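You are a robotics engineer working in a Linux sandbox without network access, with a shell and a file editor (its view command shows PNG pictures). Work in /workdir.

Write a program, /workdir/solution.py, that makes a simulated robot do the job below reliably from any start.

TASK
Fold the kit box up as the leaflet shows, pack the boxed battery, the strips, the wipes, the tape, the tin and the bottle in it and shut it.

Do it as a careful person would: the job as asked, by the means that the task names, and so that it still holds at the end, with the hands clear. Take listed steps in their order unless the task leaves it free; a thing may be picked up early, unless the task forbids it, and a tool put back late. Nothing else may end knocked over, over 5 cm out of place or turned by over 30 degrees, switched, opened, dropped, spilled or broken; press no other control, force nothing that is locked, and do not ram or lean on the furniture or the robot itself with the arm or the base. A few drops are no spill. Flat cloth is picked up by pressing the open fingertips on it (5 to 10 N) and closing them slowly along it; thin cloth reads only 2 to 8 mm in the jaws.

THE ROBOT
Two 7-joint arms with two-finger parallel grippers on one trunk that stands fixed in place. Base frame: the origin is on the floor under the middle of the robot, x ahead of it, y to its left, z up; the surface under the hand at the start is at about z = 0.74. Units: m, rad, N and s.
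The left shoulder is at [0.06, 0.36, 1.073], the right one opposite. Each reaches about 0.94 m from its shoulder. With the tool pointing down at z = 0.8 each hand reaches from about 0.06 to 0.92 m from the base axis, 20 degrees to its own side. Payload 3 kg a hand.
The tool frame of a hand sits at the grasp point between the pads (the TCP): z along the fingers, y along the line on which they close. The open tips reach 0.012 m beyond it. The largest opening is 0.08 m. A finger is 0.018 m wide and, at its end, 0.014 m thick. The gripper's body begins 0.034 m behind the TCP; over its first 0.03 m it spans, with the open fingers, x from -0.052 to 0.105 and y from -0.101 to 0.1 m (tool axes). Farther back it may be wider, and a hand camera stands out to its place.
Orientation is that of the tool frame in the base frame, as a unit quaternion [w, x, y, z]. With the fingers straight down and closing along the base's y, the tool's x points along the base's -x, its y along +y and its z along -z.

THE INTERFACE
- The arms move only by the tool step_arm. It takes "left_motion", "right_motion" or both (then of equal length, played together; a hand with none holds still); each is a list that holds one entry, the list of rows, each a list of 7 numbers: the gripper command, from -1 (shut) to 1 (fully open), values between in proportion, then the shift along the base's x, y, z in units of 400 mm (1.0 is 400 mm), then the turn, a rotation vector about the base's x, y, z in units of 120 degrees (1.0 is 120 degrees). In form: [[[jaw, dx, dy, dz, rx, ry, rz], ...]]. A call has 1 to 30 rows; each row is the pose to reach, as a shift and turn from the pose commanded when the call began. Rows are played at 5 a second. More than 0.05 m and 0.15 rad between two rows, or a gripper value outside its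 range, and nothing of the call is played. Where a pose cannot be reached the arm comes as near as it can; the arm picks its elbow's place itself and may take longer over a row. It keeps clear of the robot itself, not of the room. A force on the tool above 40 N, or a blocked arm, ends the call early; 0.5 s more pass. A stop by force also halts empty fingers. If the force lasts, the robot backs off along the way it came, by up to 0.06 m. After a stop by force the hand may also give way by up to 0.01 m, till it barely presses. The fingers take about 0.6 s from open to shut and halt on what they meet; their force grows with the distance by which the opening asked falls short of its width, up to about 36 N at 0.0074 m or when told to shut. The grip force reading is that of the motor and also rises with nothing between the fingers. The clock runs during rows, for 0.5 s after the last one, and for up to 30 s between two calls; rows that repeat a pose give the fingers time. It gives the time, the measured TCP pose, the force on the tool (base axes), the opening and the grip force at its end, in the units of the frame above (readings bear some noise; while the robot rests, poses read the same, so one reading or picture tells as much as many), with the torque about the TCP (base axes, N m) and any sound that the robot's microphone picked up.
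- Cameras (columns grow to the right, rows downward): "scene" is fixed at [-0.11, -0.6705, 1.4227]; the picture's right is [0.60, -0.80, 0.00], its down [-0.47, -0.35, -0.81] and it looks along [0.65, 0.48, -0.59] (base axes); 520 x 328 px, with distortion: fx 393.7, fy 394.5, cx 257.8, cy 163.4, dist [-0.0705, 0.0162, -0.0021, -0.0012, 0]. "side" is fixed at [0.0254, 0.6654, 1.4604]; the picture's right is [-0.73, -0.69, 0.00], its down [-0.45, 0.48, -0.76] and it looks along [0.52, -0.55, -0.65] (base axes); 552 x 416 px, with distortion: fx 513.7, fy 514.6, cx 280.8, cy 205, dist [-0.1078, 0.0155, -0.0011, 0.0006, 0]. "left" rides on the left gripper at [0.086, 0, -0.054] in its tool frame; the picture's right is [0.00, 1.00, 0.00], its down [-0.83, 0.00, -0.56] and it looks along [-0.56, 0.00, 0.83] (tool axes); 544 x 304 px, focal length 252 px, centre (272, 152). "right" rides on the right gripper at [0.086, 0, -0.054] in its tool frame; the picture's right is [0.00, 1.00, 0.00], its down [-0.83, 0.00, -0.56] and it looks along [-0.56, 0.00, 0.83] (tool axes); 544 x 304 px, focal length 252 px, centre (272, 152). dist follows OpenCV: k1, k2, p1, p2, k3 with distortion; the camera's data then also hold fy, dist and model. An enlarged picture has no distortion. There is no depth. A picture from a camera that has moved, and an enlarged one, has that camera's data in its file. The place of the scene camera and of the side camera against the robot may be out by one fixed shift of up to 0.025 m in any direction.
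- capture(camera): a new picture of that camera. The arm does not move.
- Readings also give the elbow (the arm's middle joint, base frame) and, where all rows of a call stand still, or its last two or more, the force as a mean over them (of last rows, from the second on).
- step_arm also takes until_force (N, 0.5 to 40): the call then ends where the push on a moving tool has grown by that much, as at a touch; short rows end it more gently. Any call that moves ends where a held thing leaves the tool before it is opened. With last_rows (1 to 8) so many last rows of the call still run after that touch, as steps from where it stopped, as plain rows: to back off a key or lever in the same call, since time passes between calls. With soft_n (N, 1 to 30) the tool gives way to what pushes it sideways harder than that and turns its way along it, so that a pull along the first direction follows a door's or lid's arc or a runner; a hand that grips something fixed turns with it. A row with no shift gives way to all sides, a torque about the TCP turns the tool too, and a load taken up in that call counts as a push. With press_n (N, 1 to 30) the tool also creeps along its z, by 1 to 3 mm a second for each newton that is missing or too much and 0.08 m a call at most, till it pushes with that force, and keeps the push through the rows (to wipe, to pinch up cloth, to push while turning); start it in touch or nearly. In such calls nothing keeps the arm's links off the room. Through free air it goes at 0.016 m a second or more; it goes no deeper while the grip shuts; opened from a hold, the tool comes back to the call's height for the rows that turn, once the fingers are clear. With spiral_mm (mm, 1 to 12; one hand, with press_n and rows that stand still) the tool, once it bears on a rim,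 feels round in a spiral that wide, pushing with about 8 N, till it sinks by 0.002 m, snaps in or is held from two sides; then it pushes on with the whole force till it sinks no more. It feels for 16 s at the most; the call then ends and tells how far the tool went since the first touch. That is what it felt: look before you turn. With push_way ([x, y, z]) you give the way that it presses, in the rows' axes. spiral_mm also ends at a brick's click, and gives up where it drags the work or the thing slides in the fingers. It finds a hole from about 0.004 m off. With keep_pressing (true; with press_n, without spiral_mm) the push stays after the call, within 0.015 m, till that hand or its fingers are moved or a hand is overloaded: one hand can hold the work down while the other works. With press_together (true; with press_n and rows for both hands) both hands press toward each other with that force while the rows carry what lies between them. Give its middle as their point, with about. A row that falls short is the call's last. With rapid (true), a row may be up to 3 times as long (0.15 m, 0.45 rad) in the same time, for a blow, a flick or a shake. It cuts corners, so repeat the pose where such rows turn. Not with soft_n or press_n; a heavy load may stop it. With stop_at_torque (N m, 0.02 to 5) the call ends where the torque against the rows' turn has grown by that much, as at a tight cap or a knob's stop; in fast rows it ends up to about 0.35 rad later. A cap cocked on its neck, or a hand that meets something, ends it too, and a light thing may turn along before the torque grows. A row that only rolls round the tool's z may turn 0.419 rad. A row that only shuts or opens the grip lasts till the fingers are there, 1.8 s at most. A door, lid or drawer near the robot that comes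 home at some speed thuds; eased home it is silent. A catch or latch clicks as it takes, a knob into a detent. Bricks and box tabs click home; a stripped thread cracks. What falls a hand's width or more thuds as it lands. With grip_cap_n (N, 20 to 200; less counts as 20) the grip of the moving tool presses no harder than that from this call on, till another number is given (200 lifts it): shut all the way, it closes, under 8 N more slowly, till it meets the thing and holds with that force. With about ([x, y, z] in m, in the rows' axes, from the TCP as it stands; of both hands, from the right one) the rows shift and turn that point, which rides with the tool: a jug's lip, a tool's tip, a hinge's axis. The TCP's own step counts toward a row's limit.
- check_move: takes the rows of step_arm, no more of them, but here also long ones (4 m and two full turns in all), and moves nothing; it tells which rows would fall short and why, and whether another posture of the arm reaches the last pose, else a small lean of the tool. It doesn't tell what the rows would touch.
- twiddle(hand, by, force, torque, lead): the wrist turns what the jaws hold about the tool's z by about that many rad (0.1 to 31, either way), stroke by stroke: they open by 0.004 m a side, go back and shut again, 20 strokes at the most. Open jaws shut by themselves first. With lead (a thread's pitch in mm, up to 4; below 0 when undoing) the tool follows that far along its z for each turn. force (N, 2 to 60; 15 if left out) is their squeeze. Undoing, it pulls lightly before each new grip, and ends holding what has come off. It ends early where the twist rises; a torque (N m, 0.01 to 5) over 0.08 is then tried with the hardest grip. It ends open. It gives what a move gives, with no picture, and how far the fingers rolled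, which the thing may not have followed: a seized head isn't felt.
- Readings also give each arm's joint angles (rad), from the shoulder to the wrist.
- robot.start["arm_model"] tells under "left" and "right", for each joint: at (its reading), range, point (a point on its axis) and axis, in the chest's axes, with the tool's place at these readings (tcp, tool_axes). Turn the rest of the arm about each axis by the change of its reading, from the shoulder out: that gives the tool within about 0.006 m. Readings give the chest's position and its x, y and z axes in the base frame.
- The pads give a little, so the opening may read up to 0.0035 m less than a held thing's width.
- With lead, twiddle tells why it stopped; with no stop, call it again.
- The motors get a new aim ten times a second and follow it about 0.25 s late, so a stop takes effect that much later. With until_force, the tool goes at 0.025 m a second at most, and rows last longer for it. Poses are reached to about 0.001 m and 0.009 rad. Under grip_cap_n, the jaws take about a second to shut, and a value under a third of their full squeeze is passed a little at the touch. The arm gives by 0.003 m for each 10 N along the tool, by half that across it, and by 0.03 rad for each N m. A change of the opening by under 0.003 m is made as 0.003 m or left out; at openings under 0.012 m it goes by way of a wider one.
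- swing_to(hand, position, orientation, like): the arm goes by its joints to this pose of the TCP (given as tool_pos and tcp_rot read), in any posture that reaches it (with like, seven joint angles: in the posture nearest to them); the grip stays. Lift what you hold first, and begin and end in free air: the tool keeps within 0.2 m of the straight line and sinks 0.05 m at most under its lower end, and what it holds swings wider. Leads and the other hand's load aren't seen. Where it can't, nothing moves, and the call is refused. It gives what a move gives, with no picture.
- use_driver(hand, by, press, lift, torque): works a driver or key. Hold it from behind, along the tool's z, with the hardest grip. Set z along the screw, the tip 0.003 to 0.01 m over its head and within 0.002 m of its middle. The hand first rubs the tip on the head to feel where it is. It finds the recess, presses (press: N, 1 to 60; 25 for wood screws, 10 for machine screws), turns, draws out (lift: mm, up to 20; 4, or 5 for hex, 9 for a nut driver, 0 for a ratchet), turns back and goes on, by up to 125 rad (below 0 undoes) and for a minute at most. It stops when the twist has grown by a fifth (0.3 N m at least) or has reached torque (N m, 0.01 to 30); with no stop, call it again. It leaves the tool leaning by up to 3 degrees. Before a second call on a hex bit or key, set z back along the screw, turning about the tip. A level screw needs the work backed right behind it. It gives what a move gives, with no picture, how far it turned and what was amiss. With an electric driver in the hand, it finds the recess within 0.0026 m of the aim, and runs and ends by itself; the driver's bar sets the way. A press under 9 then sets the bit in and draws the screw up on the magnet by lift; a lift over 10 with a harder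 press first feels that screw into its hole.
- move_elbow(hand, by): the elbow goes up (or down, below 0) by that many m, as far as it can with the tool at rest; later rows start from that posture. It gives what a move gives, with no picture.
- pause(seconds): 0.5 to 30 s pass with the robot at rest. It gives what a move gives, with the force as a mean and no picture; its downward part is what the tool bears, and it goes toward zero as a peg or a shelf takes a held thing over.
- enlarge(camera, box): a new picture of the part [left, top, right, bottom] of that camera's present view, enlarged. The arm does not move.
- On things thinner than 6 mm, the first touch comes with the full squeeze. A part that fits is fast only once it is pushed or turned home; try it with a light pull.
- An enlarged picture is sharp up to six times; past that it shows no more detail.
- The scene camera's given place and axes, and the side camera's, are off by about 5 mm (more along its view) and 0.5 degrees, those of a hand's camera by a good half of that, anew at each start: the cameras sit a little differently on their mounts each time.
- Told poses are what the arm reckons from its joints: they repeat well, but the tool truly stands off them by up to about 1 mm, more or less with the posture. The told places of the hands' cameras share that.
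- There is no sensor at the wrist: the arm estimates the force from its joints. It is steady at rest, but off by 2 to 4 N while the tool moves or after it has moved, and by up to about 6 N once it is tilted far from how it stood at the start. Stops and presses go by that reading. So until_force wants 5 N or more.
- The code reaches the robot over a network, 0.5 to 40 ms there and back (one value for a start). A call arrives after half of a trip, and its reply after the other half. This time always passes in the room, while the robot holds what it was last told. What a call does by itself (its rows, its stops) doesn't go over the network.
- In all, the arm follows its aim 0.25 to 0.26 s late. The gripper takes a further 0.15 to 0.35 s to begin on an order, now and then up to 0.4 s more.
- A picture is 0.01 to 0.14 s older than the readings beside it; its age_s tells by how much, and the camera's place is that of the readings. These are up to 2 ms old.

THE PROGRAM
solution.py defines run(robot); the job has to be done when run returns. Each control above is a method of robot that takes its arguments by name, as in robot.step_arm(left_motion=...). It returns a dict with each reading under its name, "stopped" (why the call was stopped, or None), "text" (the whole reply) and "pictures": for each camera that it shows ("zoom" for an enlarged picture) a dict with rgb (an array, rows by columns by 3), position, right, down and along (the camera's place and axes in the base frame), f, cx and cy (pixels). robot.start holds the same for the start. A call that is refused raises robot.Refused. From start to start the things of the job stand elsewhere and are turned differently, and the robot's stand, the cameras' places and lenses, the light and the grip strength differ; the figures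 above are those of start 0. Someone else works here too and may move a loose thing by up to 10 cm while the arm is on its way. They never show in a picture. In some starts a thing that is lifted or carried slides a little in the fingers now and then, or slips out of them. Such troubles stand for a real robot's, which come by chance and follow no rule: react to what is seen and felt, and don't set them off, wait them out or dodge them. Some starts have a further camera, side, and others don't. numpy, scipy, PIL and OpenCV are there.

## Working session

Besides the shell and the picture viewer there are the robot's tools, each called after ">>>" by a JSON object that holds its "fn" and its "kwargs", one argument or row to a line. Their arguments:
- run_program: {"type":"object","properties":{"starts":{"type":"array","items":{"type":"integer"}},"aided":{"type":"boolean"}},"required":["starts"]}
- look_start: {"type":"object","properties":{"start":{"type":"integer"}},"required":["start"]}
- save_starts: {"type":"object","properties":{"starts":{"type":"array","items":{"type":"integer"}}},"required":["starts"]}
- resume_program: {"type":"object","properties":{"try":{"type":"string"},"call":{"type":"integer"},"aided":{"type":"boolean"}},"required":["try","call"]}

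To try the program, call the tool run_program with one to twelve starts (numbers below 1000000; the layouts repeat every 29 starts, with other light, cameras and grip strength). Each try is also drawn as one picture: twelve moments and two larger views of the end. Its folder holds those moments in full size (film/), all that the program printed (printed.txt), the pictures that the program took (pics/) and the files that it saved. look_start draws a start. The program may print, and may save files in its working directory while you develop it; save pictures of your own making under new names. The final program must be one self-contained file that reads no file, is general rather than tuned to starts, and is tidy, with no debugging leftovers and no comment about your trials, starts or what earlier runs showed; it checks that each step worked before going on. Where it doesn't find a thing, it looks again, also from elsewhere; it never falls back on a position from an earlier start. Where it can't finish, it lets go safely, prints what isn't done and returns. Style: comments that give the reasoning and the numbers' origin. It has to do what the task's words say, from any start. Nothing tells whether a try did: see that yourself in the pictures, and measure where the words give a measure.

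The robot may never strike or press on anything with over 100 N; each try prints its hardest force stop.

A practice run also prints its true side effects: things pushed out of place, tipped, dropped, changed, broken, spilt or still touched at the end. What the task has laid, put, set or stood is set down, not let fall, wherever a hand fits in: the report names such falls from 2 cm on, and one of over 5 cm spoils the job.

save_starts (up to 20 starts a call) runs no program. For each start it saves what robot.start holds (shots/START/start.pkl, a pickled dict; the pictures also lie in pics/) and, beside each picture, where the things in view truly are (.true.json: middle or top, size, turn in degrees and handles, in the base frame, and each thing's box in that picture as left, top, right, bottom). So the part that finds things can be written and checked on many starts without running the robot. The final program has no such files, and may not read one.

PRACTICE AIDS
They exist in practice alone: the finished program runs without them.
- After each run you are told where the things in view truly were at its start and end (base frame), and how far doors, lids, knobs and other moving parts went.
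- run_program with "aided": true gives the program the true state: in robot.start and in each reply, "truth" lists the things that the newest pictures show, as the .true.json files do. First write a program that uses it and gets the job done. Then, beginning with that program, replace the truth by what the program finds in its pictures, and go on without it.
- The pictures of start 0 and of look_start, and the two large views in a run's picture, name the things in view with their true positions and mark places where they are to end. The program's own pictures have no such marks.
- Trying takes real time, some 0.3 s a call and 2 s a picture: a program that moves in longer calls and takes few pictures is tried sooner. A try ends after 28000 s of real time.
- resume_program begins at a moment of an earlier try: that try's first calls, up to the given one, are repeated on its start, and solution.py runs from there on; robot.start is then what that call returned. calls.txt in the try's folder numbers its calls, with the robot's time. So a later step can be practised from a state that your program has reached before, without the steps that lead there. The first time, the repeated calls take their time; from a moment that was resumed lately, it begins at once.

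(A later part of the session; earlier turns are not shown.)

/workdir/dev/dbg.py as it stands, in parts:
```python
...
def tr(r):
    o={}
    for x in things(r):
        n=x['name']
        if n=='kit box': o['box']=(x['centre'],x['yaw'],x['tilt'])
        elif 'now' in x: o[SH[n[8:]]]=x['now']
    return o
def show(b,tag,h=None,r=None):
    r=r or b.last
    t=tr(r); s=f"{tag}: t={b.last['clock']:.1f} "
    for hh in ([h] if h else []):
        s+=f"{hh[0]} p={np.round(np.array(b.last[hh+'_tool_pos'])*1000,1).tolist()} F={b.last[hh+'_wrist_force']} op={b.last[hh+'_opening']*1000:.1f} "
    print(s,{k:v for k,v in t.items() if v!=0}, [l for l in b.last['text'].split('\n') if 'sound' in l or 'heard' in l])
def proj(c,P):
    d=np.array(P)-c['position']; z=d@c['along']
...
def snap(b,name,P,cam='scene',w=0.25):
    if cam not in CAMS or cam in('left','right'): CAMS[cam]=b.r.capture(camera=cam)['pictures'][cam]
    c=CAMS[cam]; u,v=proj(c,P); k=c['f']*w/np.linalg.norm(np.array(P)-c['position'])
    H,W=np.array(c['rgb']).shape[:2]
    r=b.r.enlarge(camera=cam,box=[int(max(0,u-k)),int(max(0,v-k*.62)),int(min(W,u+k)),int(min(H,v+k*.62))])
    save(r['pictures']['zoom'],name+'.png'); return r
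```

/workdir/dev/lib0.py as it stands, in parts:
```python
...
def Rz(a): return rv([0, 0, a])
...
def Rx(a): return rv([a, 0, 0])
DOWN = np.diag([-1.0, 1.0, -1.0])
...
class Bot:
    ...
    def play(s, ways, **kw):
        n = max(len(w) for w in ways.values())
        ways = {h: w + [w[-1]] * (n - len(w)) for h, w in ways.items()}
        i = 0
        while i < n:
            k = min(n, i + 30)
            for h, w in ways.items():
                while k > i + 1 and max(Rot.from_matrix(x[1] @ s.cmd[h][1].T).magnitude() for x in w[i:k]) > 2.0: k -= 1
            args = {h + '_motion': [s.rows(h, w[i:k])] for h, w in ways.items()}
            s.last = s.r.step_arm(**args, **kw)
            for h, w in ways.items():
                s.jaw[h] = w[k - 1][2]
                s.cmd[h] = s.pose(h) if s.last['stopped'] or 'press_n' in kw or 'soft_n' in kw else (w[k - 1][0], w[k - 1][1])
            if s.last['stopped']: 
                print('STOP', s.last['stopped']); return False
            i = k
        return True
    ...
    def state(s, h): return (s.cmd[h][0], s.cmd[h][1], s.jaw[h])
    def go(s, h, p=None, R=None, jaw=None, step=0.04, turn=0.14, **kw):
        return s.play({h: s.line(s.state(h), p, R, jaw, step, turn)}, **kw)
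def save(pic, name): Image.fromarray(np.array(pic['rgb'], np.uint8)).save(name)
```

```bash
cd /workdir; cat $(ls -d runs/* | tail -1)/printed.txt
```

```text
STOP stopped in row 4 (right hand): the force on the tool changed by as much as was asked; the commanded pose now lies on the row's line, as far along as the tool got
touch card: t=5.0 r p=[579.7, -170.5, 755.4] F=[1.1, -0.3, -1.0] op=80.0  {'box': ([0.593, 0.012, 0.742], 180.0, 0)} []
clock: 5.0
left_tool_pos: [0.6257, 0.2608, 1.0754]
left_tcp_rot: [0.0, 0.0, 1.0, 0.0]
left_wrist_force: [0.3, -0.2, -0.4]
left_ft_torque: [0.09, 0.06, 0.17]
left_opening: 0.08
left_finger_force: 0.1
left_joint angles: [0.12, 0.077, 0.056, 1.962, -0.005, 1.103, 0.178]
left_elbow: [0.1649, 0.3432, 1.382]
right_tool_pos: [0.5797, -0.1705, 0.7554]
right_tcp_rot: [-0.001, -0.705, 0.709, -0.001]
right_wrist_force: [1.1, -0.3, -1.0]
right_ft_torque: [-0.09, -0.05, 0.06]
right_opening: 0.08
right_finger_force: 0.0
right_joint angles: [0.143, 0.609, 0.18, 2.155, -0.274, 0.398, -1.021]
right_elbow: [0.3029, -0.3099, 1.2861]
right joints allow a turn about the tool's z of: [4.014, -3.142]
chest position: [0.0001, -0.0002, 1.0732]
chest axes: [[1.0, 0.0, 0.0], [0.0, 1.0, 0.0], [0.0, 0.0, 1.0]]
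stopped in row 4 (right hand): the force on the tool changed by as much as was asked; the commanded pose now lies on the row's line, as far along as the tool got
press: t=6.1 r p=[579.8, -170.5, 755.1] F=[-7.1, -3.8, 20.0] op=80.0  {'box': ([0.593, 0.012, 0.742], 180.0, 0), 'lid': 0.1, 'back': -0.1, 'Rwing': 0.1, 'Lwing': 0.1} []
above: t=9.7 l p=[410.0, 30.1, 760.0] F=[0.5, 0.6, 0.0] op=0.0  {'box': ([0.593, 0.013, 0.742], 180.0, 0), 'lid': 0.1, 'back': -0.1, 'Rwing': 0.1, 'Lwing': 0.1} []
STOP stopped in row 4 (left hand): the force on the tool changed by as much as was asked; the commanded pose now lies on the row's line, as far along as the tool got
touch table: t=11.1 l p=[410.3, 29.4, 752.3] F=[-0.5, 0.8, 1.3] op=0.0  {'box': ([0.593, 0.013, 0.742], 180.0, 0), 'lid': 0.1, 'back': -0.1, 'Rwing': 0.1, 'Lwing': 0.1} []
dz 0: t=11.8 l p=[409.5, 30.6, 752.5] F=[-0.2, -0.3, 1.0] op=0.0  {'box': ([0.593, 0.013, 0.742], 180.0, 0), 'lid': 0.1, 'back': -0.1, 'Rwing': 0.1, 'Lwing': 0.1} []
dz 0.0005: t=12.5 l p=[409.6, 30.5, 752.6] F=[-0.1, -0.3, 0.9] op=0.0  {'box': ([0.593, 0.013, 0.742], 180.0, 0), 'lid': 0.1, 'back': -0.1, 'Rwing': 0.1, 'Lwing': 0.1} []
dz 0.001: t=13.2 l p=[409.6, 30.5, 752.6] F=[-0.1, -0.3, 0.9] op=0.0  {'box': ([0.593, 0.013, 0.742], 180.0, 0), 'lid': 0.1, 'back': -0.1, 'Rwing': 0.1, 'Lwing': 0.1} []
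dz 0.0015: t=14.0 l p=[409.0, 30.7, 753.8] F=[0.7, -0.5, -1.3] op=0.0  {'box': ([0.593, 0.013, 0.742], 180.0, 0), 'lid': 0.1, 'back': -0.1, 'Rwing': 0.1, 'Lwing': 0.1} []
dz 0.002: t=14.7 l p=[409.0, 30.6, 753.7] F=[0.7, -0.3, -1.3] op=0.0  {'box': ([0.593, 0.013, 0.742], 180.0, 0), 'lid': 0.1, 'back': -0.1, 'Rwing': 0.1, 'Lwing': 0.1} []
pic: t=15.4  {'box': ([0.593, 0.013, 0.742], 180.0, 0), 'lid': 0.1, 'back': -0.1, 'Rwing': 0.1, 'Lwing': 0.1} []
x 0.424: t=16.2 l p=[423.2, 30.8, 753.3] F=[-1.3, 0.0, -0.7] op=0.0  {'box': ([0.593, 0.013, 0.742], 180.0, 0), 'lid': 0.1, 'back': -0.1, 'Rwing': 0.1, 'Lwing': 0.1} []
x 0.426: t=17.0 l p=[425.4, 30.5, 753.7] F=[-1.4, 0.4, -0.5] op=0.0  {'box': ([0.593, 0.013, 0.742], 180.0, 0), 'lid': 0.1, 'back': -0.1, 'Rwing': 0.1, 'Lwing': 0.1} []
x 0.427: t=17.7 l p=[426.2, 30.7, 753.0] F=[-0.8, 0.3, -0.5] op=0.0  {'box': ([0.593, 0.013, 0.742], 180.0, 0), 'lid': 0.1, 'back': -0.1, 'Rwing': 0.1, 'Lwing': 0.1} []
x 0.428: t=18.4 l p=[427.6, 30.6, 753.3] F=[0.8, -0.8, 0.0] op=0.0  {'box': ([0.593, 0.013, 0.742], 180.0, 0), 'lid': 0.1, 'back': -0.1, 'Rwing': 0.1, 'Lwing': 0.1} []
x 0.429: t=19.1 l p=[428.1, 30.9, 753.5] F=[-0.4, -0.9, 0.0] op=0.0  {'box': ([0.593, 0.013, 0.742], 180.0, 0), 'lid': 0.1, 'back': -0.1, 'Rwing': 0.1, 'Lwing': 0.1} []
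x 0.43: t=19.8 l p=[428.4, 30.6, 753.6] F=[-2.3, 0.2, 0.4] op=0.0  {'box': ([0.593, 0.013, 0.742], 180.0, 0), 'lid': 0.1, 'back': -0.1, 'Rwing': 0.1, 'Lwing': 0.1} []
a 5: t=20.5 l p=[428.3, 30.7, 757.2] F=[-2.7, 0.8, -1.0] op=0.0  {'box': ([0.593, 0.013, 0.743], 180.0, 1), 'Rs': 1.4, 'lid': 0.9, 'back': -0.1, 'Rwing': 0.1, 'Lwing': 0.1} []
pic: t=20.5  {'box': ([0.593, 0.013, 0.743], 180.0, 1), 'Rs': 1.4, 'lid': 0.9, 'back': -0.1, 'Rwing': 0.1, 'Lwing': 0.1} []
a 10: t=21.4 l p=[428.5, 30.5, 760.6] F=[-4.5, 1.8, -1.9] op=0.0  {'box': ([0.593, 0.012, 0.747], 180.0, 2), 'Rs': 1.8, 'lid': 2.1, 'Rwing': 0.1, 'RBe': 0.1, 'Lwing': 0.1} []
pic: t=21.4  {'box': ([0.593, 0.012, 0.747], 180.0, 2), 'Rs': 1.8, 'lid': 2.1, 'Rwing': 0.1, 'RBe': 0.1, 'Lwing': 0.1} []
a 15: t=22.2 l p=[428.9, 30.4, 765.2] F=[-6.3, -0.5, -1.8] op=0.0  {'box': ([0.594, 0.012, 0.75], 180.0, 4), 'Rs': 2.8, 'lid': 3.2, 'back': 0.4, 'Rwing': 0.1, 'RBe': 0.5, 'Lwing': 0.1} []
pic: t=22.2  {'box': ([0.594, 0.012, 0.75], 180.0, 4), 'Rs': 2.8, 'lid': 3.2, 'back': 0.4, 'Rwing': 0.1, 'RBe': 0.5, 'Lwing': 0.1} []
a 20: t=23.1 l p=[429.7, 31.1, 764.1] F=[-8.1, -0.1, -0.8] op=0.0  {'box': ([0.594, 0.012, 0.749], 179.0, 3), 'Rs': 2.8, 'lid': 2.8, 'back': 0.4, 'Rwing': 0.1, 'RBe': 0.5, 'Lwing': 0.1} []
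pic: t=23.1  {'box': ([0.594, 0.012, 0.749], 179.0, 3), 'Rs': 2.8, 'lid': 2.8, 'back': 0.4, 'Rwing': 0.1, 'RBe': 0.5, 'Lwing': 0.1} []
a 30: t=23.9 l p=[432.5, 31.7, 768.4] F=[-8.6, 3.4, -1.8] op=0.0  {'box': ([0.597, 0.012, 0.751], 179.0, 4), 'Rs': 4.5, 'lid': 3.6, 'back': 0.8, 'Rwing': 0.2, 'RBe': 0.8, 'Lwing': 0.1} []
pic: t=23.9  {'box': ([0.597, 0.012, 0.751], 179.0, 4), 'Rs': 4.5, 'lid': 3.6, 'back': 0.8, 'Rwing': 0.2, 'RBe': 0.8, 'Lwing': 0.1} []
STOP stopped in row 1 (right hand): the force on the tool passed its limit at 40 N (the readings are from after the stop); the commanded pose is now the measured one
a 45: t=24.9 l p=[434.4, 31.8, 770.2] F=[0.3, 0.7, -0.2] op=0.0  {'box': ([0.604, 0.01, 0.742], 178.0, 0), 'Rs': 0.6, 'RFe': -0.1, 'Rwing': 0.6, 'RBe': 1.3, 'Lwing': 0.2, 'flap': 0.1} []
pic: t=24.9  {'box': ([0.604, 0.01, 0.742], 178.0, 0), 'Rs': 0.6, 'RFe': -0.1, 'Rwing': 0.6, 'RBe': 1.3, 'Lwing': 0.2, 'flap': 0.1} []
a 60: t=25.7 l p=[454.3, 29.5, 784.7] F=[0.8, 0.7, -0.8] op=0.0  {'box': ([0.604, 0.01, 0.742], 178.0, 0), 'Rs': 0.6, 'RFe': -0.1, 'Rwing': 0.6, 'RBe': 1.3, 'Lwing': 0.2, 'flap': 0.1} []
pic: t=25.7  {'box': ([0.604, 0.01, 0.742], 178.0, 0), 'Rs': 0.6, 'RFe': -0.1, 'Rwing': 0.6, 'RBe': 1.3, 'Lwing': 0.2, 'flap': 0.1} []
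```

```bash
cd /workdir
python3 - <<'E'
import re
s=open('/workdir/dev/dbg.py').read()
s=s.replace("    print(s,{k:v for k,v in t.items() if v!=0}, [l for l in b.last['text'].split('\\n') if 'sound' in l or 'heard' in l])",
"""    bx=t.pop('box',None)
    s+=(f"B={bx[0][0]*1000:.0f},{bx[0][1]*1000:.0f},{bx[0][2]*1000:.0f},{bx[1]:.0f},{bx[2]} " if bx else '')+' '.join(f'{k}={v}' for k,v in t.items() if abs(v)>0.9)
    s+=' '+' '.join(l for l in b.last['text'].split('\\n') if 'sound' in l or 'heard' in l)
    log(s.replace(', ',','))""")
s="def log(*a):\n    with open('log.txt','a') as f: print(*a,file=f)\n"+s
open('/workdir/dev/dbg.py','w').write(s)
s=open('/workdir/dev/lib0.py').read()
s=s.replace("print('STOP', s.last['stopped'])","log('STOP', s.last['stopped'][:110])")
open('/workdir/dev/lib0.py','w').write(s)
E
cat > dev/x5.py <<'E'
def run(robot):
    b=Bot(robot)
    Rh=Rx(25*D)@Rz(90*D)@DOWN   # holder: camera toward -y, body leaning to -y
    b.go('right',[0.61,-0.05,0.82],Rh,-1)
    b.go('right',[0.61,-0.05,0.765])
    b.go('right',[0.61,-0.05,0.745],step=0.004,until_force=6); show(b,'touch card','right')
    b.play({'right':[b.state('right')]*3},press_n=15,keep_pressing=True,push_way=[0,0,-1]); show(b,'press','right')
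    Rw=Rz(-90*D)@DOWN
    y=0.075
    b.go('left',[0.415,y,0.80],Rw,-1)
    b.go('left',[0.415,y,0.76]); show(b,'above','left')
    b.go('left',[0.415,y,0.753])
    r=snap(b,'a0',[0.45,0.03,0.76],w=0.12); show(b,'pic',None,r)
    x0=0.4365-0.0135+0.003; z=0.753
    b.go('left',[x0,y,z]); show(b,'in','left')
    def pt(a):
        if a<=40: return [x0+0.05*(1-np.cos(a*D)),y,z+0.05*np.sin(a*D)]
        if a<=90: return [x0+0.05*(1-np.cos(a*D))-0.003,y,z+0.033]
        return [0.4865-0.0135-0.001+0.040*np.sin((a-90)*D),y,z+0.040*np.cos((a-90)*D)]
    for a in (5,10,15,20,30,40,50,60,75,90):
        b.go('left',pt(a)); show(b,f'a {a}','left')
    r=snap(b,f'a90',[0.45,0.03,0.76],w=0.15)
    for a in (90,105,120,135,150):
        b.go('left',pt(a),step=0.01); show(b,f'a {a}','left')
        b.go('left',np.array(pt(90))+[-0.06,0,0],step=0.02); show(b,f'  released','left')
        b.last=robot.pause(seconds=5); show(b,'  5s')
        b.go('left',pt(85),step=0.02)
    b.go('left',np.array(pt(90))+[-0.06,0,0],step=0.02)
    b.last=robot.pause(seconds=30); show(b,'  30s')
    r=snap(b,f'a150',[0.45,0.03,0.76],w=0.15)
E
cat dev/lib0.py dev/dbg.py dev/x5.py > solution.py
```

```text
(no output)
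```

>>> {"fn": "run_program", "kwargs": {
  "starts": [16],
  "aided": true
}}

```text
start 16: the program ran to its end; ended at 96 s after 44 calls; force stops 0; side effects: kitbox is still touched; picture: runs/008_start16/film.png
truly, at the start (base frame, m): kit box middle [0.593, 0.012, 0.741], turned 180.0 degrees; boxed battery middle [0.48, 0.324, 0.748], turned 20.0 degrees; kit box inside top [0.593, 0.011, 0.743], turned 180.0 degrees; strips middle [0.586, -0.398, 0.748], turned 163.0 degrees; wipes middle [0.604, 0.345, 0.749], turned -67.0 degrees; tape middle [0.477, -0.376, 0.75], turned -120.0 degrees; tin middle [0.77, 0.323, 0.749], turned 167.0 degrees; bottle middle [0.746, -0.332, 0.749], turned 89.0 degrees; kit box lid flap middle [0.591, -0.315, 0.741], turned to 0.0 degrees (shut 90.0, open 0.0); kit box lid middle [0.592, -0.211, 0.741], turned to 0.0 degrees (shut 90.0, open 0.0); kit box left lid wing middle [0.713, -0.215, 0.741], turned to 0.0 degrees (shut 90.0, open 0.0); kit box right lid wing middle [0.47, -0.213, 0.741], turned to 0.0 degrees (shut 90.0, open 0.0); kit box back wall middle [0.592, -0.102, 0.741], turned to -0.0 degrees (shut 90.0, open 0.0); kit box inner wall middle [0.594, 0.183, 0.741], turned to -0.0 degrees (shut 90.0, open 0.0); kit box left back ear middle [0.724, -0.102, 0.741], turned to 0.0 degrees (shut 90.0, open 0.0); kit box right back ear middle [0.461, -0.101, 0.741], turned to 0.0 degrees (shut 90.0, open 0.0)
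truly, at the end (base frame, m): kit box middle [0.595, 0.013, 0.741], turned 180.0 degrees; boxed battery middle [0.48, 0.324, 0.748], turned 20.0 degrees; kit box inside top [0.595, 0.011, 0.743], turned 180.0 degrees; strips middle [0.586, -0.398, 0.748], turned 163.0 degrees; wipes middle [0.604, 0.345, 0.749], turned -67.0 degrees; tape middle [0.477, -0.376, 0.75], turned -120.0 degrees; tin middle [0.77, 0.323, 0.749], turned 167.0 degrees; bottle middle [0.746, -0.332, 0.749], turned 89.0 degrees; kit box back wall middle [0.594, -0.101, 0.741], turned to 0.1 degrees (shut 90.0, open 0.0); kit box right front ear middle [0.464, 0.129, 0.742], turned to 0.0 degrees (shut 90.0, open 0.0); kit box right side middle [0.463, 0.014, 0.742], turned to 0.1 degrees (shut 90.0, open 0.0); kit box left back ear middle [0.725, -0.102, 0.742], turned to 0.1 degrees (shut 90.0, open 0.0); kit box left side middle [0.726, 0.012, 0.742], turned to 0.1 degrees (shut 90.0, open 0.0); kit box right back ear middle [0.462, -0.1, 0.742], turned to 0.1 degrees (shut 90.0, open 0.0); kit box lid middle [0.593, -0.21, 0.742], turned to -0.0 degrees (shut 90.0, open 0.0); kit box front wall middle [0.596, 0.127, 0.742], turned to -0.0 degrees (shut 90.0, open 0.0)
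truly, parts that move: kit box lid flap turns from 90 (shut) to 0 (open) degrees: 0 at the start, 0 to 0 on the way, 0 at the end; kit box lid turns from 90 (shut) to 0 (open) degrees: 0 at the start, -0.1 to 0 on the way, -0 at the end; kit box left lid wing turns from 90 (shut) to 0 (open) degrees: 0 at the start, 0 to 0 on the way, 0 at the end; kit box right lid wing turns from 90 (shut) to 0 (open) degrees: 0 at the start, 0 to 0 on the way, 0 at the end; kit box back wall turns from 90 (shut) to 0 (open) degrees: -0 at the start, -0 to 0.1 on the way, 0.1 at the end; kit box inner wall turns from 90 (shut) to 0 (open) degrees: -0 at the start, -0 to -0 on the way, -0 at the end; kit box left back ear turns from 90 (shut) to 0 (open) degrees: 0 at the start, 0 to 0.1 on the way, 0.1 at the end; kit box right back ear turns from 90 (shut) to 0 (open) degrees: 0 at the start, 0 to 0.1 on the way, 0.1 at the end
```

```bash
cd /workdir; cat $(ls -d runs/* | tail -1)/log.txt
```

```text
STOP stopped in row 4 (right hand): the force on the tool changed by as much as was asked; the commanded pose now l
touch card: t=5.3 r p=[609.3,-50.7,758.0] F=[1.6,-0.7,-1.7] op=0.0 B=593,12,741,180,0  
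press: t=6.4 r p=[609.8,-50.5,757.7] F=[-5.2,-3.2,16.5] op=0.0 B=593,13,741,180,0  
above: t=10.2 l p=[415.1,74.8,759.7] F=[-0.4,0.0,0.8] op=0.0 B=593,13,741,180,0  
pic: t=10.9 B=593,13,741,180,0  
in: t=11.8 l p=[424.3,75.3,753.1] F=[-4.2,1.4,1.1] op=0.0 B=593,13,741,180,0  
a 5: t=12.5 l p=[424.5,75.3,756.4] F=[-2.8,2.3,-2.2] op=0.0 B=593,13,741,180,0 Rs=3.9 
a 10: t=13.2 l p=[425.2,75.2,760.0] F=[-2.2,1.3,-4.0] op=0.0 B=594,13,741,180,0 Rs=7.9 
a 15: t=13.9 l p=[427.5,75.3,765.6] F=[-0.4,0.6,-1.4] op=0.0 B=594,13,741,180,0  
a 20: t=14.6 l p=[428.9,75.0,770.3] F=[0.9,2.0,-0.9] op=0.0 B=594,13,741,180,0  
a 30: t=15.3 l p=[432.8,75.4,777.5] F=[1.8,1.1,-1.5] op=0.0 B=594,13,741,180,0  
a 40: t=16.1 l p=[437.8,75.1,785.3] F=[-0.1,1.1,-1.5] op=0.0 B=594,13,741,180,0  
a 50: t=16.8 l p=[440.2,75.2,785.7] F=[-0.8,0.3,-0.3] op=0.0 B=594,13,741,180,0  
a 60: t=17.5 l p=[447.9,74.8,785.8] F=[-1.0,2.0,0.0] op=0.0 B=594,13,741,180,0  
a 75: t=18.2 l p=[460.3,74.8,786.3] F=[0.5,0.5,-0.1] op=0.0 B=594,13,741,180,0  
a 90: t=18.9 l p=[472.6,74.9,786.4] F=[0.2,0.1,0.9] op=0.0 B=594,13,741,180,0  
a 90: t=19.8 l p=[472.7,75.0,786.5] F=[0.3,0.2,0.8] op=0.0 B=594,13,741,180,0  
  released: t=20.9 l p=[412.8,74.8,786.3] F=[1.0,1.4,-0.3] op=0.0 B=594,13,741,180,0  
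  5s: t=26.4 B=594,13,741,180,0  
a 105: t=28.4 l p=[481.8,75.2,791.8] F=[-1.0,0.1,-1.0] op=0.0 B=594,13,741,180,0  
  released: t=29.7 l p=[413.1,74.8,786.5] F=[2.2,-0.4,-0.5] op=0.0 B=594,13,741,180,0  
  5s: t=35.2 B=594,13,741,180,0  
a 120: t=37.4 l p=[491.9,74.8,787.4] F=[-0.4,1.2,1.1] op=0.0 B=594,13,741,180,0  
  released: t=38.7 l p=[412.7,75.0,786.5] F=[1.2,0.1,-0.4] op=0.0 B=594,13,741,180,0  
  5s: t=44.2 B=594,13,741,180,0  
a 135: t=46.7 l p=[499.8,75.6,781.7] F=[-0.6,-0.1,0.7] op=0.0 B=594,13,741,180,0  
  released: t=48.2 l p=[413.0,75.2,786.4] F=[2.2,1.6,-1.2] op=0.0 B=594,13,741,180,0  
  5s: t=53.7 B=594,13,741,180,0  
a 150: t=56.5 l p=[506.2,75.0,773.3] F=[-1.3,1.7,-0.9] op=0.0 B=594,13,741,180,0  
  released: t=58.0 l p=[412.8,75.0,785.8] F=[2.6,0.5,-0.3] op=0.0 B=594,13,741,180,0  
  5s: t=63.5 B=594,13,741,180,0  
  30s: t=96.2 B=595,13,741,180,0  
```

```bash
cd /workdir; head -12 runs/008_start16/calls.txt; cat > dev/x6.py <<'E'
import time
def run(robot):
    b=Bot(robot); T0=time.time()
    y=0.075; z=0.753; x0=0.425
    def P(w,n=10):
        b.play({'left':w},press_n=n,push_way=[1,0,0]); 
    b.go('left',[0.422,y,z]); show(b,'in','left')
    P([b.state('left')]*2); show(b,'pressed','left'); log(b.last['text'][-300:])
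    for k in range(7):
        p,R,j=b.state('left')
        P([(p+[0,0,0.002*i],R,j) for i in (1,2)]); show(b,f'up {k}','left'); log('    ',b.last['right_wrist_force'],b.last['left_ft_torque'],round(time.time()-T0,1))
    def pt(a):
        if a<=90: return [0.4865-0.0135-0.05*np.cos(a*D),y,z+0.033]
        return [0.4865-0.0135-0.001+0.040*np.sin((a-90)*D),y,z+0.040*np.cos((a-90)*D)]
    for a in (50,60,75,90):
        b.go('left',pt(a)); show(b,f'a {a}','left')
    r=snap(b,f'a90',[0.45,0.03,0.76],w=0.15)
    for a in (90,105,120,135,150):
        b.go('left',pt(a),step=0.01); show(b,f'a {a}','left')
        b.go('left',np.array(pt(90))+[-0.05,0,0],step=0.04); show(b,f'  released','left')
        b.go('left',pt(85),step=0.02)
    b.go('left',np.array(pt(90))+[-0.06,0,0],step=0.02); show(b,'  0s'); log(round(time.time()-T0,1))
    b.last=robot.pause(seconds=10); show(b,'  10s'); log(round(time.time()-T0,1))
    r=snap(b,f'a150',[0.45,0.03,0.76],w=0.15); log(round(time.time()-T0,1))
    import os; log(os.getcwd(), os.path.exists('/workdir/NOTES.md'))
E
cat dev/lib0.py dev/dbg.py dev/x6.py > solution.py
```

```text
1 3.1 s step_arm
2 4.0 s step_arm
3 5.3 s step_arm
4 6.4 s step_arm
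5 9.3 s step_arm
6 10.2 s step_arm
7 10.9 s step_arm
8 10.9 s capture
9 11.0 s enlarge
10 11.8 s step_arm
11 12.5 s step_arm
12 13.2 s step_arm
```

>>> {"fn": "resume_program", "kwargs": {
  "try": "runs/008_start16",
  "call": 9,
  "aided": true
}}

```text
start 16: the program ran to its end; ended at 49 s after 33 calls; force stops 0; side effects: kitbox is still touched; picture: runs/009_start16/film.png
truly, at the start (base frame, m): kit box middle [0.593, 0.012, 0.741], turned 180.0 degrees; boxed battery middle [0.48, 0.324, 0.748], turned 20.0 degrees; kit box inside top [0.593, 0.011, 0.743], turned 180.0 degrees; strips middle [0.586, -0.398, 0.748], turned 163.0 degrees; wipes middle [0.604, 0.345, 0.749], turned -67.0 degrees; tape middle [0.477, -0.376, 0.75], turned -120.0 degrees; tin middle [0.77, 0.323, 0.749], turned 167.0 degrees; bottle middle [0.746, -0.332, 0.749], turned 89.0 degrees; kit box lid flap middle [0.591, -0.315, 0.741], turned to 0.0 degrees (shut 90.0, open 0.0); kit box lid middle [0.592, -0.211, 0.741], turned to 0.0 degrees (shut 90.0, open 0.0); kit box left lid wing middle [0.713, -0.215, 0.741], turned to 0.0 degrees (shut 90.0, open 0.0); kit box right lid wing middle [0.47, -0.213, 0.741], turned to 0.0 degrees (shut 90.0, open 0.0); kit box back wall middle [0.592, -0.102, 0.741], turned to -0.0 degrees (shut 90.0, open 0.0); kit box inner wall middle [0.594, 0.183, 0.741], turned to -0.0 degrees (shut 90.0, open 0.0); kit box left back ear middle [0.724, -0.102, 0.741], turned to 0.0 degrees (shut 90.0, open 0.0); kit box right back ear middle [0.461, -0.101, 0.741], turned to 0.0 degrees (shut 90.0, open 0.0)
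truly, at the end (base frame, m): kit box middle [0.597, 0.013, 0.741], turned 179.0 degrees; boxed battery middle [0.48, 0.324, 0.748], turned 20.0 degrees; kit box inside top [0.597, 0.011, 0.743], turned 179.0 degrees; strips middle [0.586, -0.398, 0.748], turned 163.0 degrees; wipes middle [0.604, 0.345, 0.749], turned -67.0 degrees; tape middle [0.477, -0.376, 0.75], turned -120.0 degrees; tin middle [0.77, 0.323, 0.749], turned 167.0 degrees; bottle middle [0.746, -0.332, 0.749], turned 89.0 degrees; kit box back wall middle [0.595, -0.102, 0.741], turned to 0.1 degrees (shut 90.0, open 0.0); kit box right front ear middle [0.468, 0.13, 0.743], turned to 0.0 degrees (shut 90.0, open 0.0); kit box right side middle [0.465, 0.015, 0.743], turned to 4.3 degrees (shut 90.0, open 0.0); kit box left back ear middle [0.726, -0.104, 0.742], turned to 0.8 degrees (shut 90.0, open 0.0); kit box left side middle [0.729, 0.01, 0.742], turned to 0.1 degrees (shut 90.0, open 0.0); kit box right back ear middle [0.463, -0.098, 0.743], turned to 0.1 degrees (shut 90.0, open 0.0); kit box lid middle [0.593, -0.211, 0.742], turned to -0.1 degrees (shut 90.0, open 0.0); kit box front wall middle [0.599, 0.127, 0.742], turned to 0.0 degrees (shut 90.0, open 0.0)
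truly, parts that move: kit box lid flap turns from 90 (shut) to 0 (open) degrees: 0 at the start, 0 to 0 on the way, 0 at the end; kit box lid turns from 90 (shut) to 0 (open) degrees: 0 at the start, -0.1 to 0 on the way, -0.1 at the end; kit box left lid wing turns from 90 (shut) to 0 (open) degrees: 0 at the start, 0 to 0 on the way, 0 at the end; kit box right lid wing turns from 90 (shut) to 0 (open) degrees: 0 at the start, 0 to 0 on the way, 0 at the end; kit box back wall turns from 90 (shut) to 0 (open) degrees: -0 at the start, -0 to 0.9 on the way, 0.1 at the end; kit box inner wall turns from 90 (shut) to 0 (open) degrees: -0 at the start, -0 to -0 on the way, -0 at the end; kit box left back ear turns from 90 (shut) to 0 (open) degrees: 0 at the start, 0 to 0.8 on the way, 0.8 at the end; kit box right back ear turns from 90 (shut) to 0 (open) degrees: 0 at the start, 0 to 0.1 on the way, 0.1 at the end
```

```bash
cd /workdir; cat $(ls -d runs/* | tail -1)/log.txt
```

```text
in: t=11.7 l p=[422.1,74.9,753.4] F=[-0.7,-0.5,-0.1] op=0.0 B=593,13,741,180,0  
pressed: t=12.6 l p=[424.8,75.0,753.4] F=[-8.9,1.6,4.0] op=0.0 B=593,13,741,180,0  
nger_force: 34.0
right_joint angles: [-0.009, 0.808, 0.487, 1.972, 0.246, 0.288, -1.487]
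right_elbow: [0.339, -0.324, 1.2391]
left joints allow a turn about the tool's z of: [3.491, -3.84]
chest position: [-0.0008, 0.0001, 1.073]
chest axes: [[1.0, 0.0, 0.0008], [0.0, 1.0, 0.0], [-0.0008, 0.0, 1.0]]
up 0: t=13.5 l p=[425.7,75.5,755.9] F=[-4.6,0.9,-1.7] op=0.0 B=594,13,741,179,0 Rs=2.6 
     [-3.1, -2.2, 15.3] [0.1, 0.08, 0.01] 3.3
up 1: t=14.4 l p=[427.7,76.0,759.4] F=[-5.3,2.9,-1.3] op=0.0 B=595,13,741,179,0 Rs=6.6 
     [-1.3, -1.4, 14.7] [0.05, 0.16, 0.02] 4.7
up 2: t=15.3 l p=[429.3,76.6,762.4] F=[-7.4,4.8,-2.3] op=0.0 B=596,13,741,179,0 Rs=9.9 
     [0.7, -1.8, 13.9] [0.04, 0.05, 0.04] 6.0
up 3: t=16.2 l p=[430.3,76.5,766.6] F=[-6.6,4.6,-5.5] op=0.0 B=597,13,742,179,0 Rs=13.3 
     [0.7, -1.9, 14.7] [0.12, -0.01, 0.05] 7.0
up 4: t=17.1 l p=[431.8,76.4,770.5] F=[-7.2,4.0,-4.1] op=0.0 B=597,13,743,179,1 Rs=17.1 
     [2.2, -0.9, 15.3] [0.15, 0.06, 0.06] 8.6
up 5: t=18.1 l p=[436.8,74.9,777.3] F=[-0.8,1.8,-0.4] op=0.0 B=597,13,741,179,0 Rs=4.3 
     [2.5, -0.8, 14.7] [-0.07, -0.15, 0.03] 9.7
up 6: t=19.0 l p=[441.6,75.1,780.9] F=[0.2,0.3,0.4] op=0.0 B=597,13,741,179,0 Rs=4.3 
     [2.4, -0.7, 15.1] [0.08, -0.02, 0.13] 11.0
a 50: t=19.7 l p=[441.0,74.9,786.5] F=[0.8,-0.2,-1.0] op=0.0 B=597,13,741,179,0 Rs=4.3 
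a 60: t=20.4 l p=[448.3,74.9,786.4] F=[-0.9,0.5,-0.9] op=0.0 B=597,13,741,179,0 Rs=4.3 
a 75: t=21.1 l p=[460.4,74.8,785.9] F=[-1.5,0.8,-0.4] op=0.0 B=597,13,741,179,0 Rs=4.3 
a 90: t=21.8 l p=[473.0,75.3,786.1] F=[-1.7,-0.2,-0.2] op=0.0 B=597,13,741,179,0 Rs=4.3 
a 90: t=22.7 l p=[473.1,75.4,786.2] F=[-1.6,-0.3,-0.2] op=0.0 B=597,13,741,179,0 Rs=4.3 
  released: t=23.6 l p=[423.4,75.5,785.9] F=[0.2,1.8,0.0] op=0.0 B=597,13,741,179,0 Rs=4.3 
a 105: t=25.6 l p=[483.1,75.2,791.7] F=[0.2,-0.6,0.2] op=0.0 B=597,13,741,179,0 Rs=4.3 
  released: t=26.5 l p=[423.5,75.0,786.1] F=[0.6,1.6,0.2] op=0.0 B=597,13,741,179,0 Rs=4.3 
a 120: t=28.8 l p=[492.5,74.7,788.1] F=[-1.0,1.3,0.3] op=0.0 B=597,13,741,179,0 Rs=4.3 
  released: t=29.6 l p=[423.1,75.4,785.8] F=[1.9,-0.5,-0.9] op=0.0 B=597,13,741,179,0 Rs=4.3 
a 135: t=32.1 l p=[499.8,75.0,781.4] F=[-0.7,0.3,0.4] op=0.0 B=597,13,741,179,0 Rs=4.3 
  released: t=33.0 l p=[423.2,75.4,785.5] F=[1.3,1.6,0.3] op=0.0 B=597,13,741,179,0 Rs=4.3 
a 150: t=35.6 l p=[506.4,75.4,772.9] F=[0.5,-0.3,0.4] op=0.0 B=597,13,741,179,0 Rs=4.3 
  released: t=36.7 l p=[422.8,75.0,786.0] F=[3.1,0.3,0.1] op=0.0 B=597,13,741,179,0 Rs=4.3 
  0s: t=38.9 B=597,13,741,179,0 Rs=4.3 
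46.7
  10s: t=49.4 B=597,13,741,179,0 Rs=4.3 
60.3
61.3
/workdir/runs/009_start16 True
```

```bash
cd /workdir; cat > dev/x6.py <<'E'
import time
def run(robot):
    b=Bot(robot); T0=time.time()
    y=0.075; z=0.7515
    b.go('left',[0.420,y,z]); show(b,'in','left')
    R=b.cmd['left'][1]
    x0=0.4365-0.013+0.006
    b.go('left',[x0,y,z]); show(b,'in','left'); show(b,'   ','right')
    def arc(a): return np.array([x0+0.05*(1-np.cos(a*D))*1.1,y,z+0.05*np.sin(a*D)])
    b.play({'left':[(arc(a),R,-1) for a in (7,14,21,28)]}); show(b,'28','left'); show(b,'   ','right')
    b.play({'left':[(arc(a),R,-1) for a in (35,42)]}); show(b,'42','left'); show(b,'   ','right')
    z=0.753
    def pt(a):
        if a<=90: return [0.4885-0.0145-0.05*np.cos(a*D),y,z+0.033]
        return [0.4885-0.0145+0.040*np.sin((a-90)*D),y,z+0.040*np.cos((a-90)*D)]
    b.go('left',[0.42,y,0.757],step=0.02); show(b,'back','left')
    b.go('left',[0.44,y,0.762],step=0.005); show(b,'again','left')
    b.go('left',pt(60),step=0.005); show(b,'60','left')
    for a in (75,90):
        b.go('left',pt(a)); show(b,f'a {a}','left')
    for a in (90,105,120,135,150):
        b.go('left',pt(a),step=0.02); show(b,f'a {a}','left')
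        b.go('left',np.array(pt(90))+[-0.04,0,0],step=0.04); show(b,f'  released','left')
        if a==90: 
            b.last=robot.pause(seconds=5); show(b,'  5s')
            b.go('left',pt(90),step=0.02); show(b,f'a {a}','left')
            b.last=robot.pause(seconds=10); show(b,'  held 10s','left')
            b.go('left',np.array(pt(90))+[-0.04,0,0],step=0.04); show(b,f'  released','left')
        b.go('left',pt(85),step=0.02)
    b.go('left',np.array(pt(90))+[-0.06,0,0],step=0.02); show(b,'  0s')
    b.last=robot.pause(seconds=5); show(b,'  5s')
    r=snap(b,f'a150',[0.45,0.03,0.76],w=0.15)
E
cat dev/lib0.py dev/dbg.py dev/x6.py > solution.py
```

```text
(no output)
```

>>> {"fn": "resume_program", "kwargs": {
  "try": "runs/008_start16",
  "call": 9,
  "aided": true
}}

```text
start 16: the program ran to its end; ended at 58 s after 32 calls; force stops 1, the hardest at 40 N; side effects: kitbox is still touched; picture: runs/010_start16/film.png
truly, at the start (base frame, m): kit box middle [0.593, 0.012, 0.741], turned 180.0 degrees; boxed battery middle [0.48, 0.324, 0.748], turned 20.0 degrees; kit box inside top [0.593, 0.011, 0.743], turned 180.0 degrees; strips middle [0.586, -0.398, 0.748], turned 163.0 degrees; wipes middle [0.604, 0.345, 0.749], turned -67.0 degrees; tape middle [0.477, -0.376, 0.75], turned -120.0 degrees; tin middle [0.77, 0.323, 0.749], turned 167.0 degrees; bottle middle [0.746, -0.332, 0.749], turned 89.0 degrees; kit box lid flap middle [0.591, -0.315, 0.741], turned to 0.0 degrees (shut 90.0, open 0.0); kit box lid middle [0.592, -0.211, 0.741], turned to 0.0 degrees (shut 90.0, open 0.0); kit box left lid wing middle [0.713, -0.215, 0.741], turned to 0.0 degrees (shut 90.0, open 0.0); kit box right lid wing middle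 [0.47, -0.213, 0.741], turned to 0.0 degrees (shut 90.0, open 0.0); kit box back wall middle [0.592, -0.102, 0.741], turned to -0.0 degrees (shut 90.0, open 0.0); kit box inner wall middle [0.594, 0.183, 0.741], turned to -0.0 degrees (shut 90.0, open 0.0); kit box left back ear middle [0.724, -0.102, 0.741], turned to 0.0 degrees (shut 90.0, open 0.0); kit box right back ear middle [0.461, -0.101, 0.741], turned to 0.0 degrees (shut 90.0, open 0.0)
truly, at the end (base frame, m): kit box middle [0.599, 0.011, 0.741], turned 179.0 degrees; boxed battery middle [0.48, 0.324, 0.748], turned 20.0 degrees; kit box inside top [0.599, 0.009, 0.743], turned 179.0 degrees; wipes middle [0.604, 0.345, 0.749], turned -67.0 degrees; tape middle [0.477, -0.376, 0.75], turned -120.0 degrees; tin middle [0.77, 0.323, 0.749], turned 167.0 degrees; bottle middle [0.746, -0.332, 0.749], turned 89.0 degrees; kit box back wall middle [0.596, -0.104, 0.741], turned to 0.0 degrees (shut 90.0, open 0.0); kit box right front ear middle [0.47, 0.128, 0.742], turned to 0.2 degrees (shut 90.0, open 0.0); kit box right side middle [0.467, 0.013, 0.742], turned to 0.0 degrees (shut 90.0, open 0.0); kit box left back ear middle [0.728, -0.106, 0.742], turned to 0.0 degrees (shut 90.0, open 0.0); kit box left side middle [0.73, 0.008, 0.742], turned to 0.3 degrees (shut 90.0, open 0.0); kit box right back ear middle [0.465, -0.1, 0.742], turned to 0.1 degrees (shut 90.0, open 0.0); kit box lid middle [0.594, -0.213, 0.741], turned to -0.0 degrees (shut 90.0, open 0.0); kit box front wall middle [0.601, 0.125, 0.742], turned to 0.0 degrees (shut 90.0, open 0.0); kit box wall top middle [0.602, 0.153, 0.742], turned to 0.0 degrees (shut 90.0, open 0.0)
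truly, parts that move: kit box lid flap turns from 90 (shut) to 0 (open) degrees: 0 at the start, 0 to 0 on the way, 0 at the end; kit box lid turns from 90 (shut) to 0 (open) degrees: 0 at the start, 0 to 0 on the way, -0 at the end; kit box left lid wing turns from 90 (shut) to 0 (open) degrees: 0 at the start, 0 to 0 on the way, 0 at the end; kit box right lid wing turns from 90 (shut) to 0 (open) degrees: 0 at the start, 0 to 0 on the way, 0 at the end; kit box back wall turns from 90 (shut) to 0 (open) degrees: -0 at the start, -0 to 0.1 on the way, 0 at the end; kit box inner wall turns from 90 (shut) to 0 (open) degrees: -0 at the start, -0 to -0 on the way, 0 at the end; kit box left back ear turns from 90 (shut) to 0 (open) degrees: 0 at the start, 0 to 0.1 on the way, 0 at the end; kit box right back ear turns from 90 (shut) to 0 (open) degrees: 0 at the start, 0 to 0.1 on the way, 0.1 at the end
```

```bash
cd /workdir; cat $(ls -d runs/* | tail -1)/log.txt
```

```text
in: t=11.8 l p=[419.7,75.3,752.5] F=[-2.7,-0.2,2.9] op=0.0 B=593,13,741,180,0  
STOP stopped in row 1 (left hand): the force on the tool passed its limit at 40 N (the readings are from after the 
in: t=12.7 l p=[424.2,75.2,752.3] F=[0.7,1.5,0.3] op=0.0 B=593,13,741,180,0  
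   : t=12.7 r p=[610.0,-50.6,757.8] F=[0.9,-0.9,-0.4] op=0.0 B=593,13,741,180,0  
28: t=14.0 l p=[436.6,74.3,775.2] F=[0.5,0.1,0.6] op=0.0 B=599,11,741,179,0  
   : t=14.0 r p=[610.1,-50.7,757.7] F=[0.4,-0.7,1.4] op=0.0 B=599,11,741,179,0  
42: t=14.9 l p=[443.9,74.5,784.7] F=[1.1,1.1,0.2] op=0.0 B=599,11,741,179,0  
   : t=14.9 r p=[610.1,-50.7,757.7] F=[0.3,-0.6,1.5] op=0.0 B=599,11,741,179,0  
back: t=15.8 l p=[420.3,74.4,756.5] F=[2.0,0.8,1.3] op=0.0 B=599,11,741,179,0  
again: t=17.4 l p=[440.3,74.7,762.1] F=[-0.2,0.8,0.8] op=0.0 B=599,11,741,179,0  
60: t=19.1 l p=[449.1,74.8,786.0] F=[0.5,-0.3,-0.3] op=0.0 B=599,11,741,179,0  
a 75: t=19.8 l p=[461.0,74.6,786.4] F=[-0.6,-0.8,-0.1] op=0.0 B=599,11,741,179,0  
a 90: t=20.5 l p=[474.0,74.9,785.2] F=[-0.2,-0.1,0.4] op=0.0 B=599,11,741,179,0  
a 90: t=21.2 l p=[474.0,74.8,785.4] F=[-0.2,0.0,0.4] op=0.0 B=599,11,741,179,0  
  released: t=21.9 l p=[434.0,75.3,786.2] F=[-0.3,-0.6,0.5] op=0.0 B=599,11,741,179,0  
  5s: t=27.4 B=599,11,741,179,0  
a 90: t=28.3 l p=[473.8,74.6,785.7] F=[-0.8,0.3,-0.4] op=0.0 B=599,11,741,179,0  
  held 10s: t=38.8 l p=[473.7,74.7,785.8] F=[-0.8,0.4,-0.5] op=0.0 B=599,11,741,179,0  
  released: t=39.5 l p=[434.5,74.6,786.4] F=[1.4,0.5,-1.9] op=0.0 B=599,11,741,179,0  
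a 105: t=41.2 l p=[484.2,74.5,791.9] F=[-0.6,0.2,-0.6] op=0.0 B=599,11,741,179,0  
  released: t=42.1 l p=[433.7,74.6,786.2] F=[1.8,1.7,0.3] op=0.0 B=599,11,741,179,0  
a 120: t=43.9 l p=[494.2,74.8,787.4] F=[0.1,0.8,0.3] op=0.0 B=599,11,741,179,0  
  released: t=44.8 l p=[433.6,74.6,785.6] F=[1.2,-0.5,0.6] op=0.0 B=599,11,741,179,0  
a 135: t=46.6 l p=[502.4,74.7,780.5] F=[-0.4,0.6,1.3] op=0.0 B=599,11,741,179,0  
  released: t=47.5 l p=[433.4,75.1,786.0] F=[1.7,0.2,-0.4] op=0.0 B=599,11,741,179,0  
a 150: t=49.5 l p=[508.3,75.0,772.8] F=[-1.0,0.9,0.7] op=0.0 B=599,11,741,179,0  
  released: t=50.5 l p=[433.7,75.2,785.9] F=[2.2,0.0,0.2] op=0.0 B=599,11,741,179,0  
  0s: t=52.5 B=599,11,741,179,0  
  5s: t=58.0 B=599,11,741,179,0  
```

```bash
cd /workdir; python3 - <<'E'
s=open('dev/x6.py').read()
a=s.index("    y=0.075"); e=s.index("    z=0.753\n")
s=s[:a]+'''    y=0.075; z=0.7520
    b.go('left',[0.421,y,z]); show(b,'in','left')
    R=b.cmd['left'][1]
    x0=0.421
    def arc(a): return np.array([x0+0.05*(1-np.cos(a*D)),y,z+0.05*np.sin(a*D)])
    b.play({'left':[(arc(a),R,-1) for a in (0,0,0,4,10,17,24,31,38)]},press_n=12,push_way=[1,0,0]); show(b,'38','left'); show(b,'   ','right')
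    if tr(b.last)['Rs']<15: return
'''+s[e:]
open('dev/x6.py','w').write(s)
E
cat dev/lib0.py dev/dbg.py dev/x6.py > solution.py
```

```text
(no output)
```

>>> {"fn": "resume_program", "kwargs": {
  "try": "runs/008_start16",
  "call": 9,
  "aided": true
}}

```text
start 16: the program ran to its end; ended at 14 s after 2 calls; force stops 0; side effects: kitbox is still touched; picture: runs/011_start16/film.png
truly, at the start (base frame, m): kit box middle [0.593, 0.012, 0.741], turned 180.0 degrees; boxed battery middle [0.48, 0.324, 0.748], turned 20.0 degrees; kit box inside top [0.593, 0.011, 0.743], turned 180.0 degrees; strips middle [0.586, -0.398, 0.748], turned 163.0 degrees; wipes middle [0.604, 0.345, 0.749], turned -67.0 degrees; tape middle [0.477, -0.376, 0.75], turned -120.0 degrees; tin middle [0.77, 0.323, 0.749], turned 167.0 degrees; bottle middle [0.746, -0.332, 0.749], turned 89.0 degrees; kit box lid flap middle [0.591, -0.315, 0.741], turned to 0.0 degrees (shut 90.0, open 0.0); kit box lid middle [0.592, -0.211, 0.741], turned to 0.0 degrees (shut 90.0, open 0.0); kit box left lid wing middle [0.713, -0.215, 0.741], turned to 0.0 degrees (shut 90.0, open 0.0); kit box right lid wing middle [0.47, -0.213, 0.741], turned to 0.0 degrees (shut 90.0, open 0.0); kit box back wall middle [0.592, -0.102, 0.741], turned to -0.0 degrees (shut 90.0, open 0.0); kit box inner wall middle [0.594, 0.183, 0.741], turned to -0.0 degrees (shut 90.0, open 0.0); kit box left back ear middle [0.724, -0.102, 0.741], turned to 0.0 degrees (shut 90.0, open 0.0); kit box right back ear middle [0.461, -0.101, 0.741], turned to 0.0 degrees (shut 90.0, open 0.0)
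truly, at the end (base frame, m): kit box middle [0.597, 0.013, 0.741], turned 179.0 degrees; boxed battery middle [0.48, 0.324, 0.748], turned 20.0 degrees; kit box inside top [0.597, 0.011, 0.743], turned 179.0 degrees; wipes middle [0.604, 0.345, 0.749], turned -67.0 degrees; tape middle [0.477, -0.376, 0.75], turned -120.0 degrees; tin middle [0.77, 0.323, 0.749], turned 167.0 degrees; bottle middle [0.746, -0.332, 0.749], turned 89.0 degrees; kit box back wall middle [0.595, -0.101, 0.742], turned to 0.1 degrees (shut 90.0, open 0.0); kit box right front ear middle [0.469, 0.131, 0.744], turned to 0.0 degrees (shut 90.0, open 0.0); kit box right side middle [0.466, 0.016, 0.744], turned to 6.2 degrees (shut 90.0, open 0.0); kit box left back ear middle [0.726, -0.104, 0.742], turned to 1.4 degrees (shut 90.0, open 0.0); kit box left side middle [0.729, 0.01, 0.742], turned to 0.1 degrees (shut 90.0, open 0.0); kit box right back ear middle [0.464, -0.098, 0.744], turned to 0.6 degrees (shut 90.0, open 0.0); kit box lid middle [0.592, -0.21, 0.742], turned to -0.1 degrees (shut 90.0, open 0.0); kit box front wall middle [0.6, 0.127, 0.742], turned to -0.0 degrees (shut 90.0, open 0.0); kit box wall top middle [0.601, 0.155, 0.742], turned to -0.0 degrees (shut 90.0, open 0.0)
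truly, parts that move: kit box lid flap turns from 90 (shut) to 0 (open) degrees: 0 at the start, 0 to 0 on the way, 0 at the end; kit box lid turns from 90 (shut) to 0 (open) degrees: 0 at the start, -0.1 to 0 on the way, -0.1 at the end; kit box left lid wing turns from 90 (shut) to 0 (open) degrees: 0 at the start, 0 to 0 on the way, 0 at the end; kit box right lid wing turns from 90 (shut) to 0 (open) degrees: 0 at the start, 0 to 0 on the way, 0 at the end; kit box back wall turns from 90 (shut) to 0 (open) degrees: -0 at the start, -0 to 0.1 on the way, 0.1 at the end; kit box inner wall turns from 90 (shut) to 0 (open) degrees: -0 at the start, -0 to -0 on the way, -0 at the end; kit box left back ear turns from 90 (shut) to 0 (open) degrees: 0 at the start, 0 to 1.4 on the way, 1.4 at the end; kit box right back ear turns from 90 (shut) to 0 (open) degrees: 0 at the start, 0 to 0.6 on the way, 0.6 at the end
```

```bash
cd /workdir; cat $(ls -d runs/* | tail -1)/log.txt
```

```text
in: t=11.7 l p=[421.1,75.3,752.5] F=[-1.9,-1.0,1.9] op=0.0 B=593,13,741,180,0  
38: t=14.0 l p=[439.7,75.3,782.0] F=[-1.1,0.9,-0.1] op=0.0 B=597,13,741,179,0 Rs=6.2 LBe=1.4 
   : t=14.0 r p=[613.0,-50.5,757.5] F=[2.4,-2.3,14.6] op=0.0 B=597,13,741,179,0 Rs=6.2 LBe=1.4 
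```

```bash
cd /workdir; cat >> dev/dbg.py <<'E'
def sheet(ims,name,cols=3,scale=1):
    ims=[np.array(i,np.uint8) for i in ims]; h,w=ims[0].shape[:2]
    ims=[cv2.resize(i,(int(w*scale),int(h*scale)),interpolation=cv2.INTER_AREA) for i in ims]
    while len(ims)%cols: ims.append(ims[0]*0)
    Image.fromarray(np.vstack([np.hstack(ims[i:i+cols]) for i in range(0,len(ims),cols)])).save(name)
E
cat > dev/x7.py <<'E'
def run(robot):
    b=Bot(robot); ims=[]
    def z_():
        r=robot.enlarge(camera='left',box=[272-65,200,272+65,273]); ims.append(np.array(r['pictures']['zoom']['rgb'])[::-1,::-1]); show(b,'pic','left',r)
    y=0.075; z=0.7520
    b.go('left',[0.421,y,z]); z_()
    R=b.cmd['left'][1]
    b.play({'left':[b.state('left')]*3},press_n=12,push_way=[1,0,0]); z_()
    for k in range(7):
        p,R,j=b.state('left')
        b.play({'left':[(p+[0,0,0.002*i],R,j) for i in (1,2)]},press_n=12,push_way=[1,0,0]); z_()
    sheet(ims,'s.png',3,0.8)
E
cat dev/lib0.py dev/dbg.py dev/x7.py > solution.py
```

```text
(no output)
```

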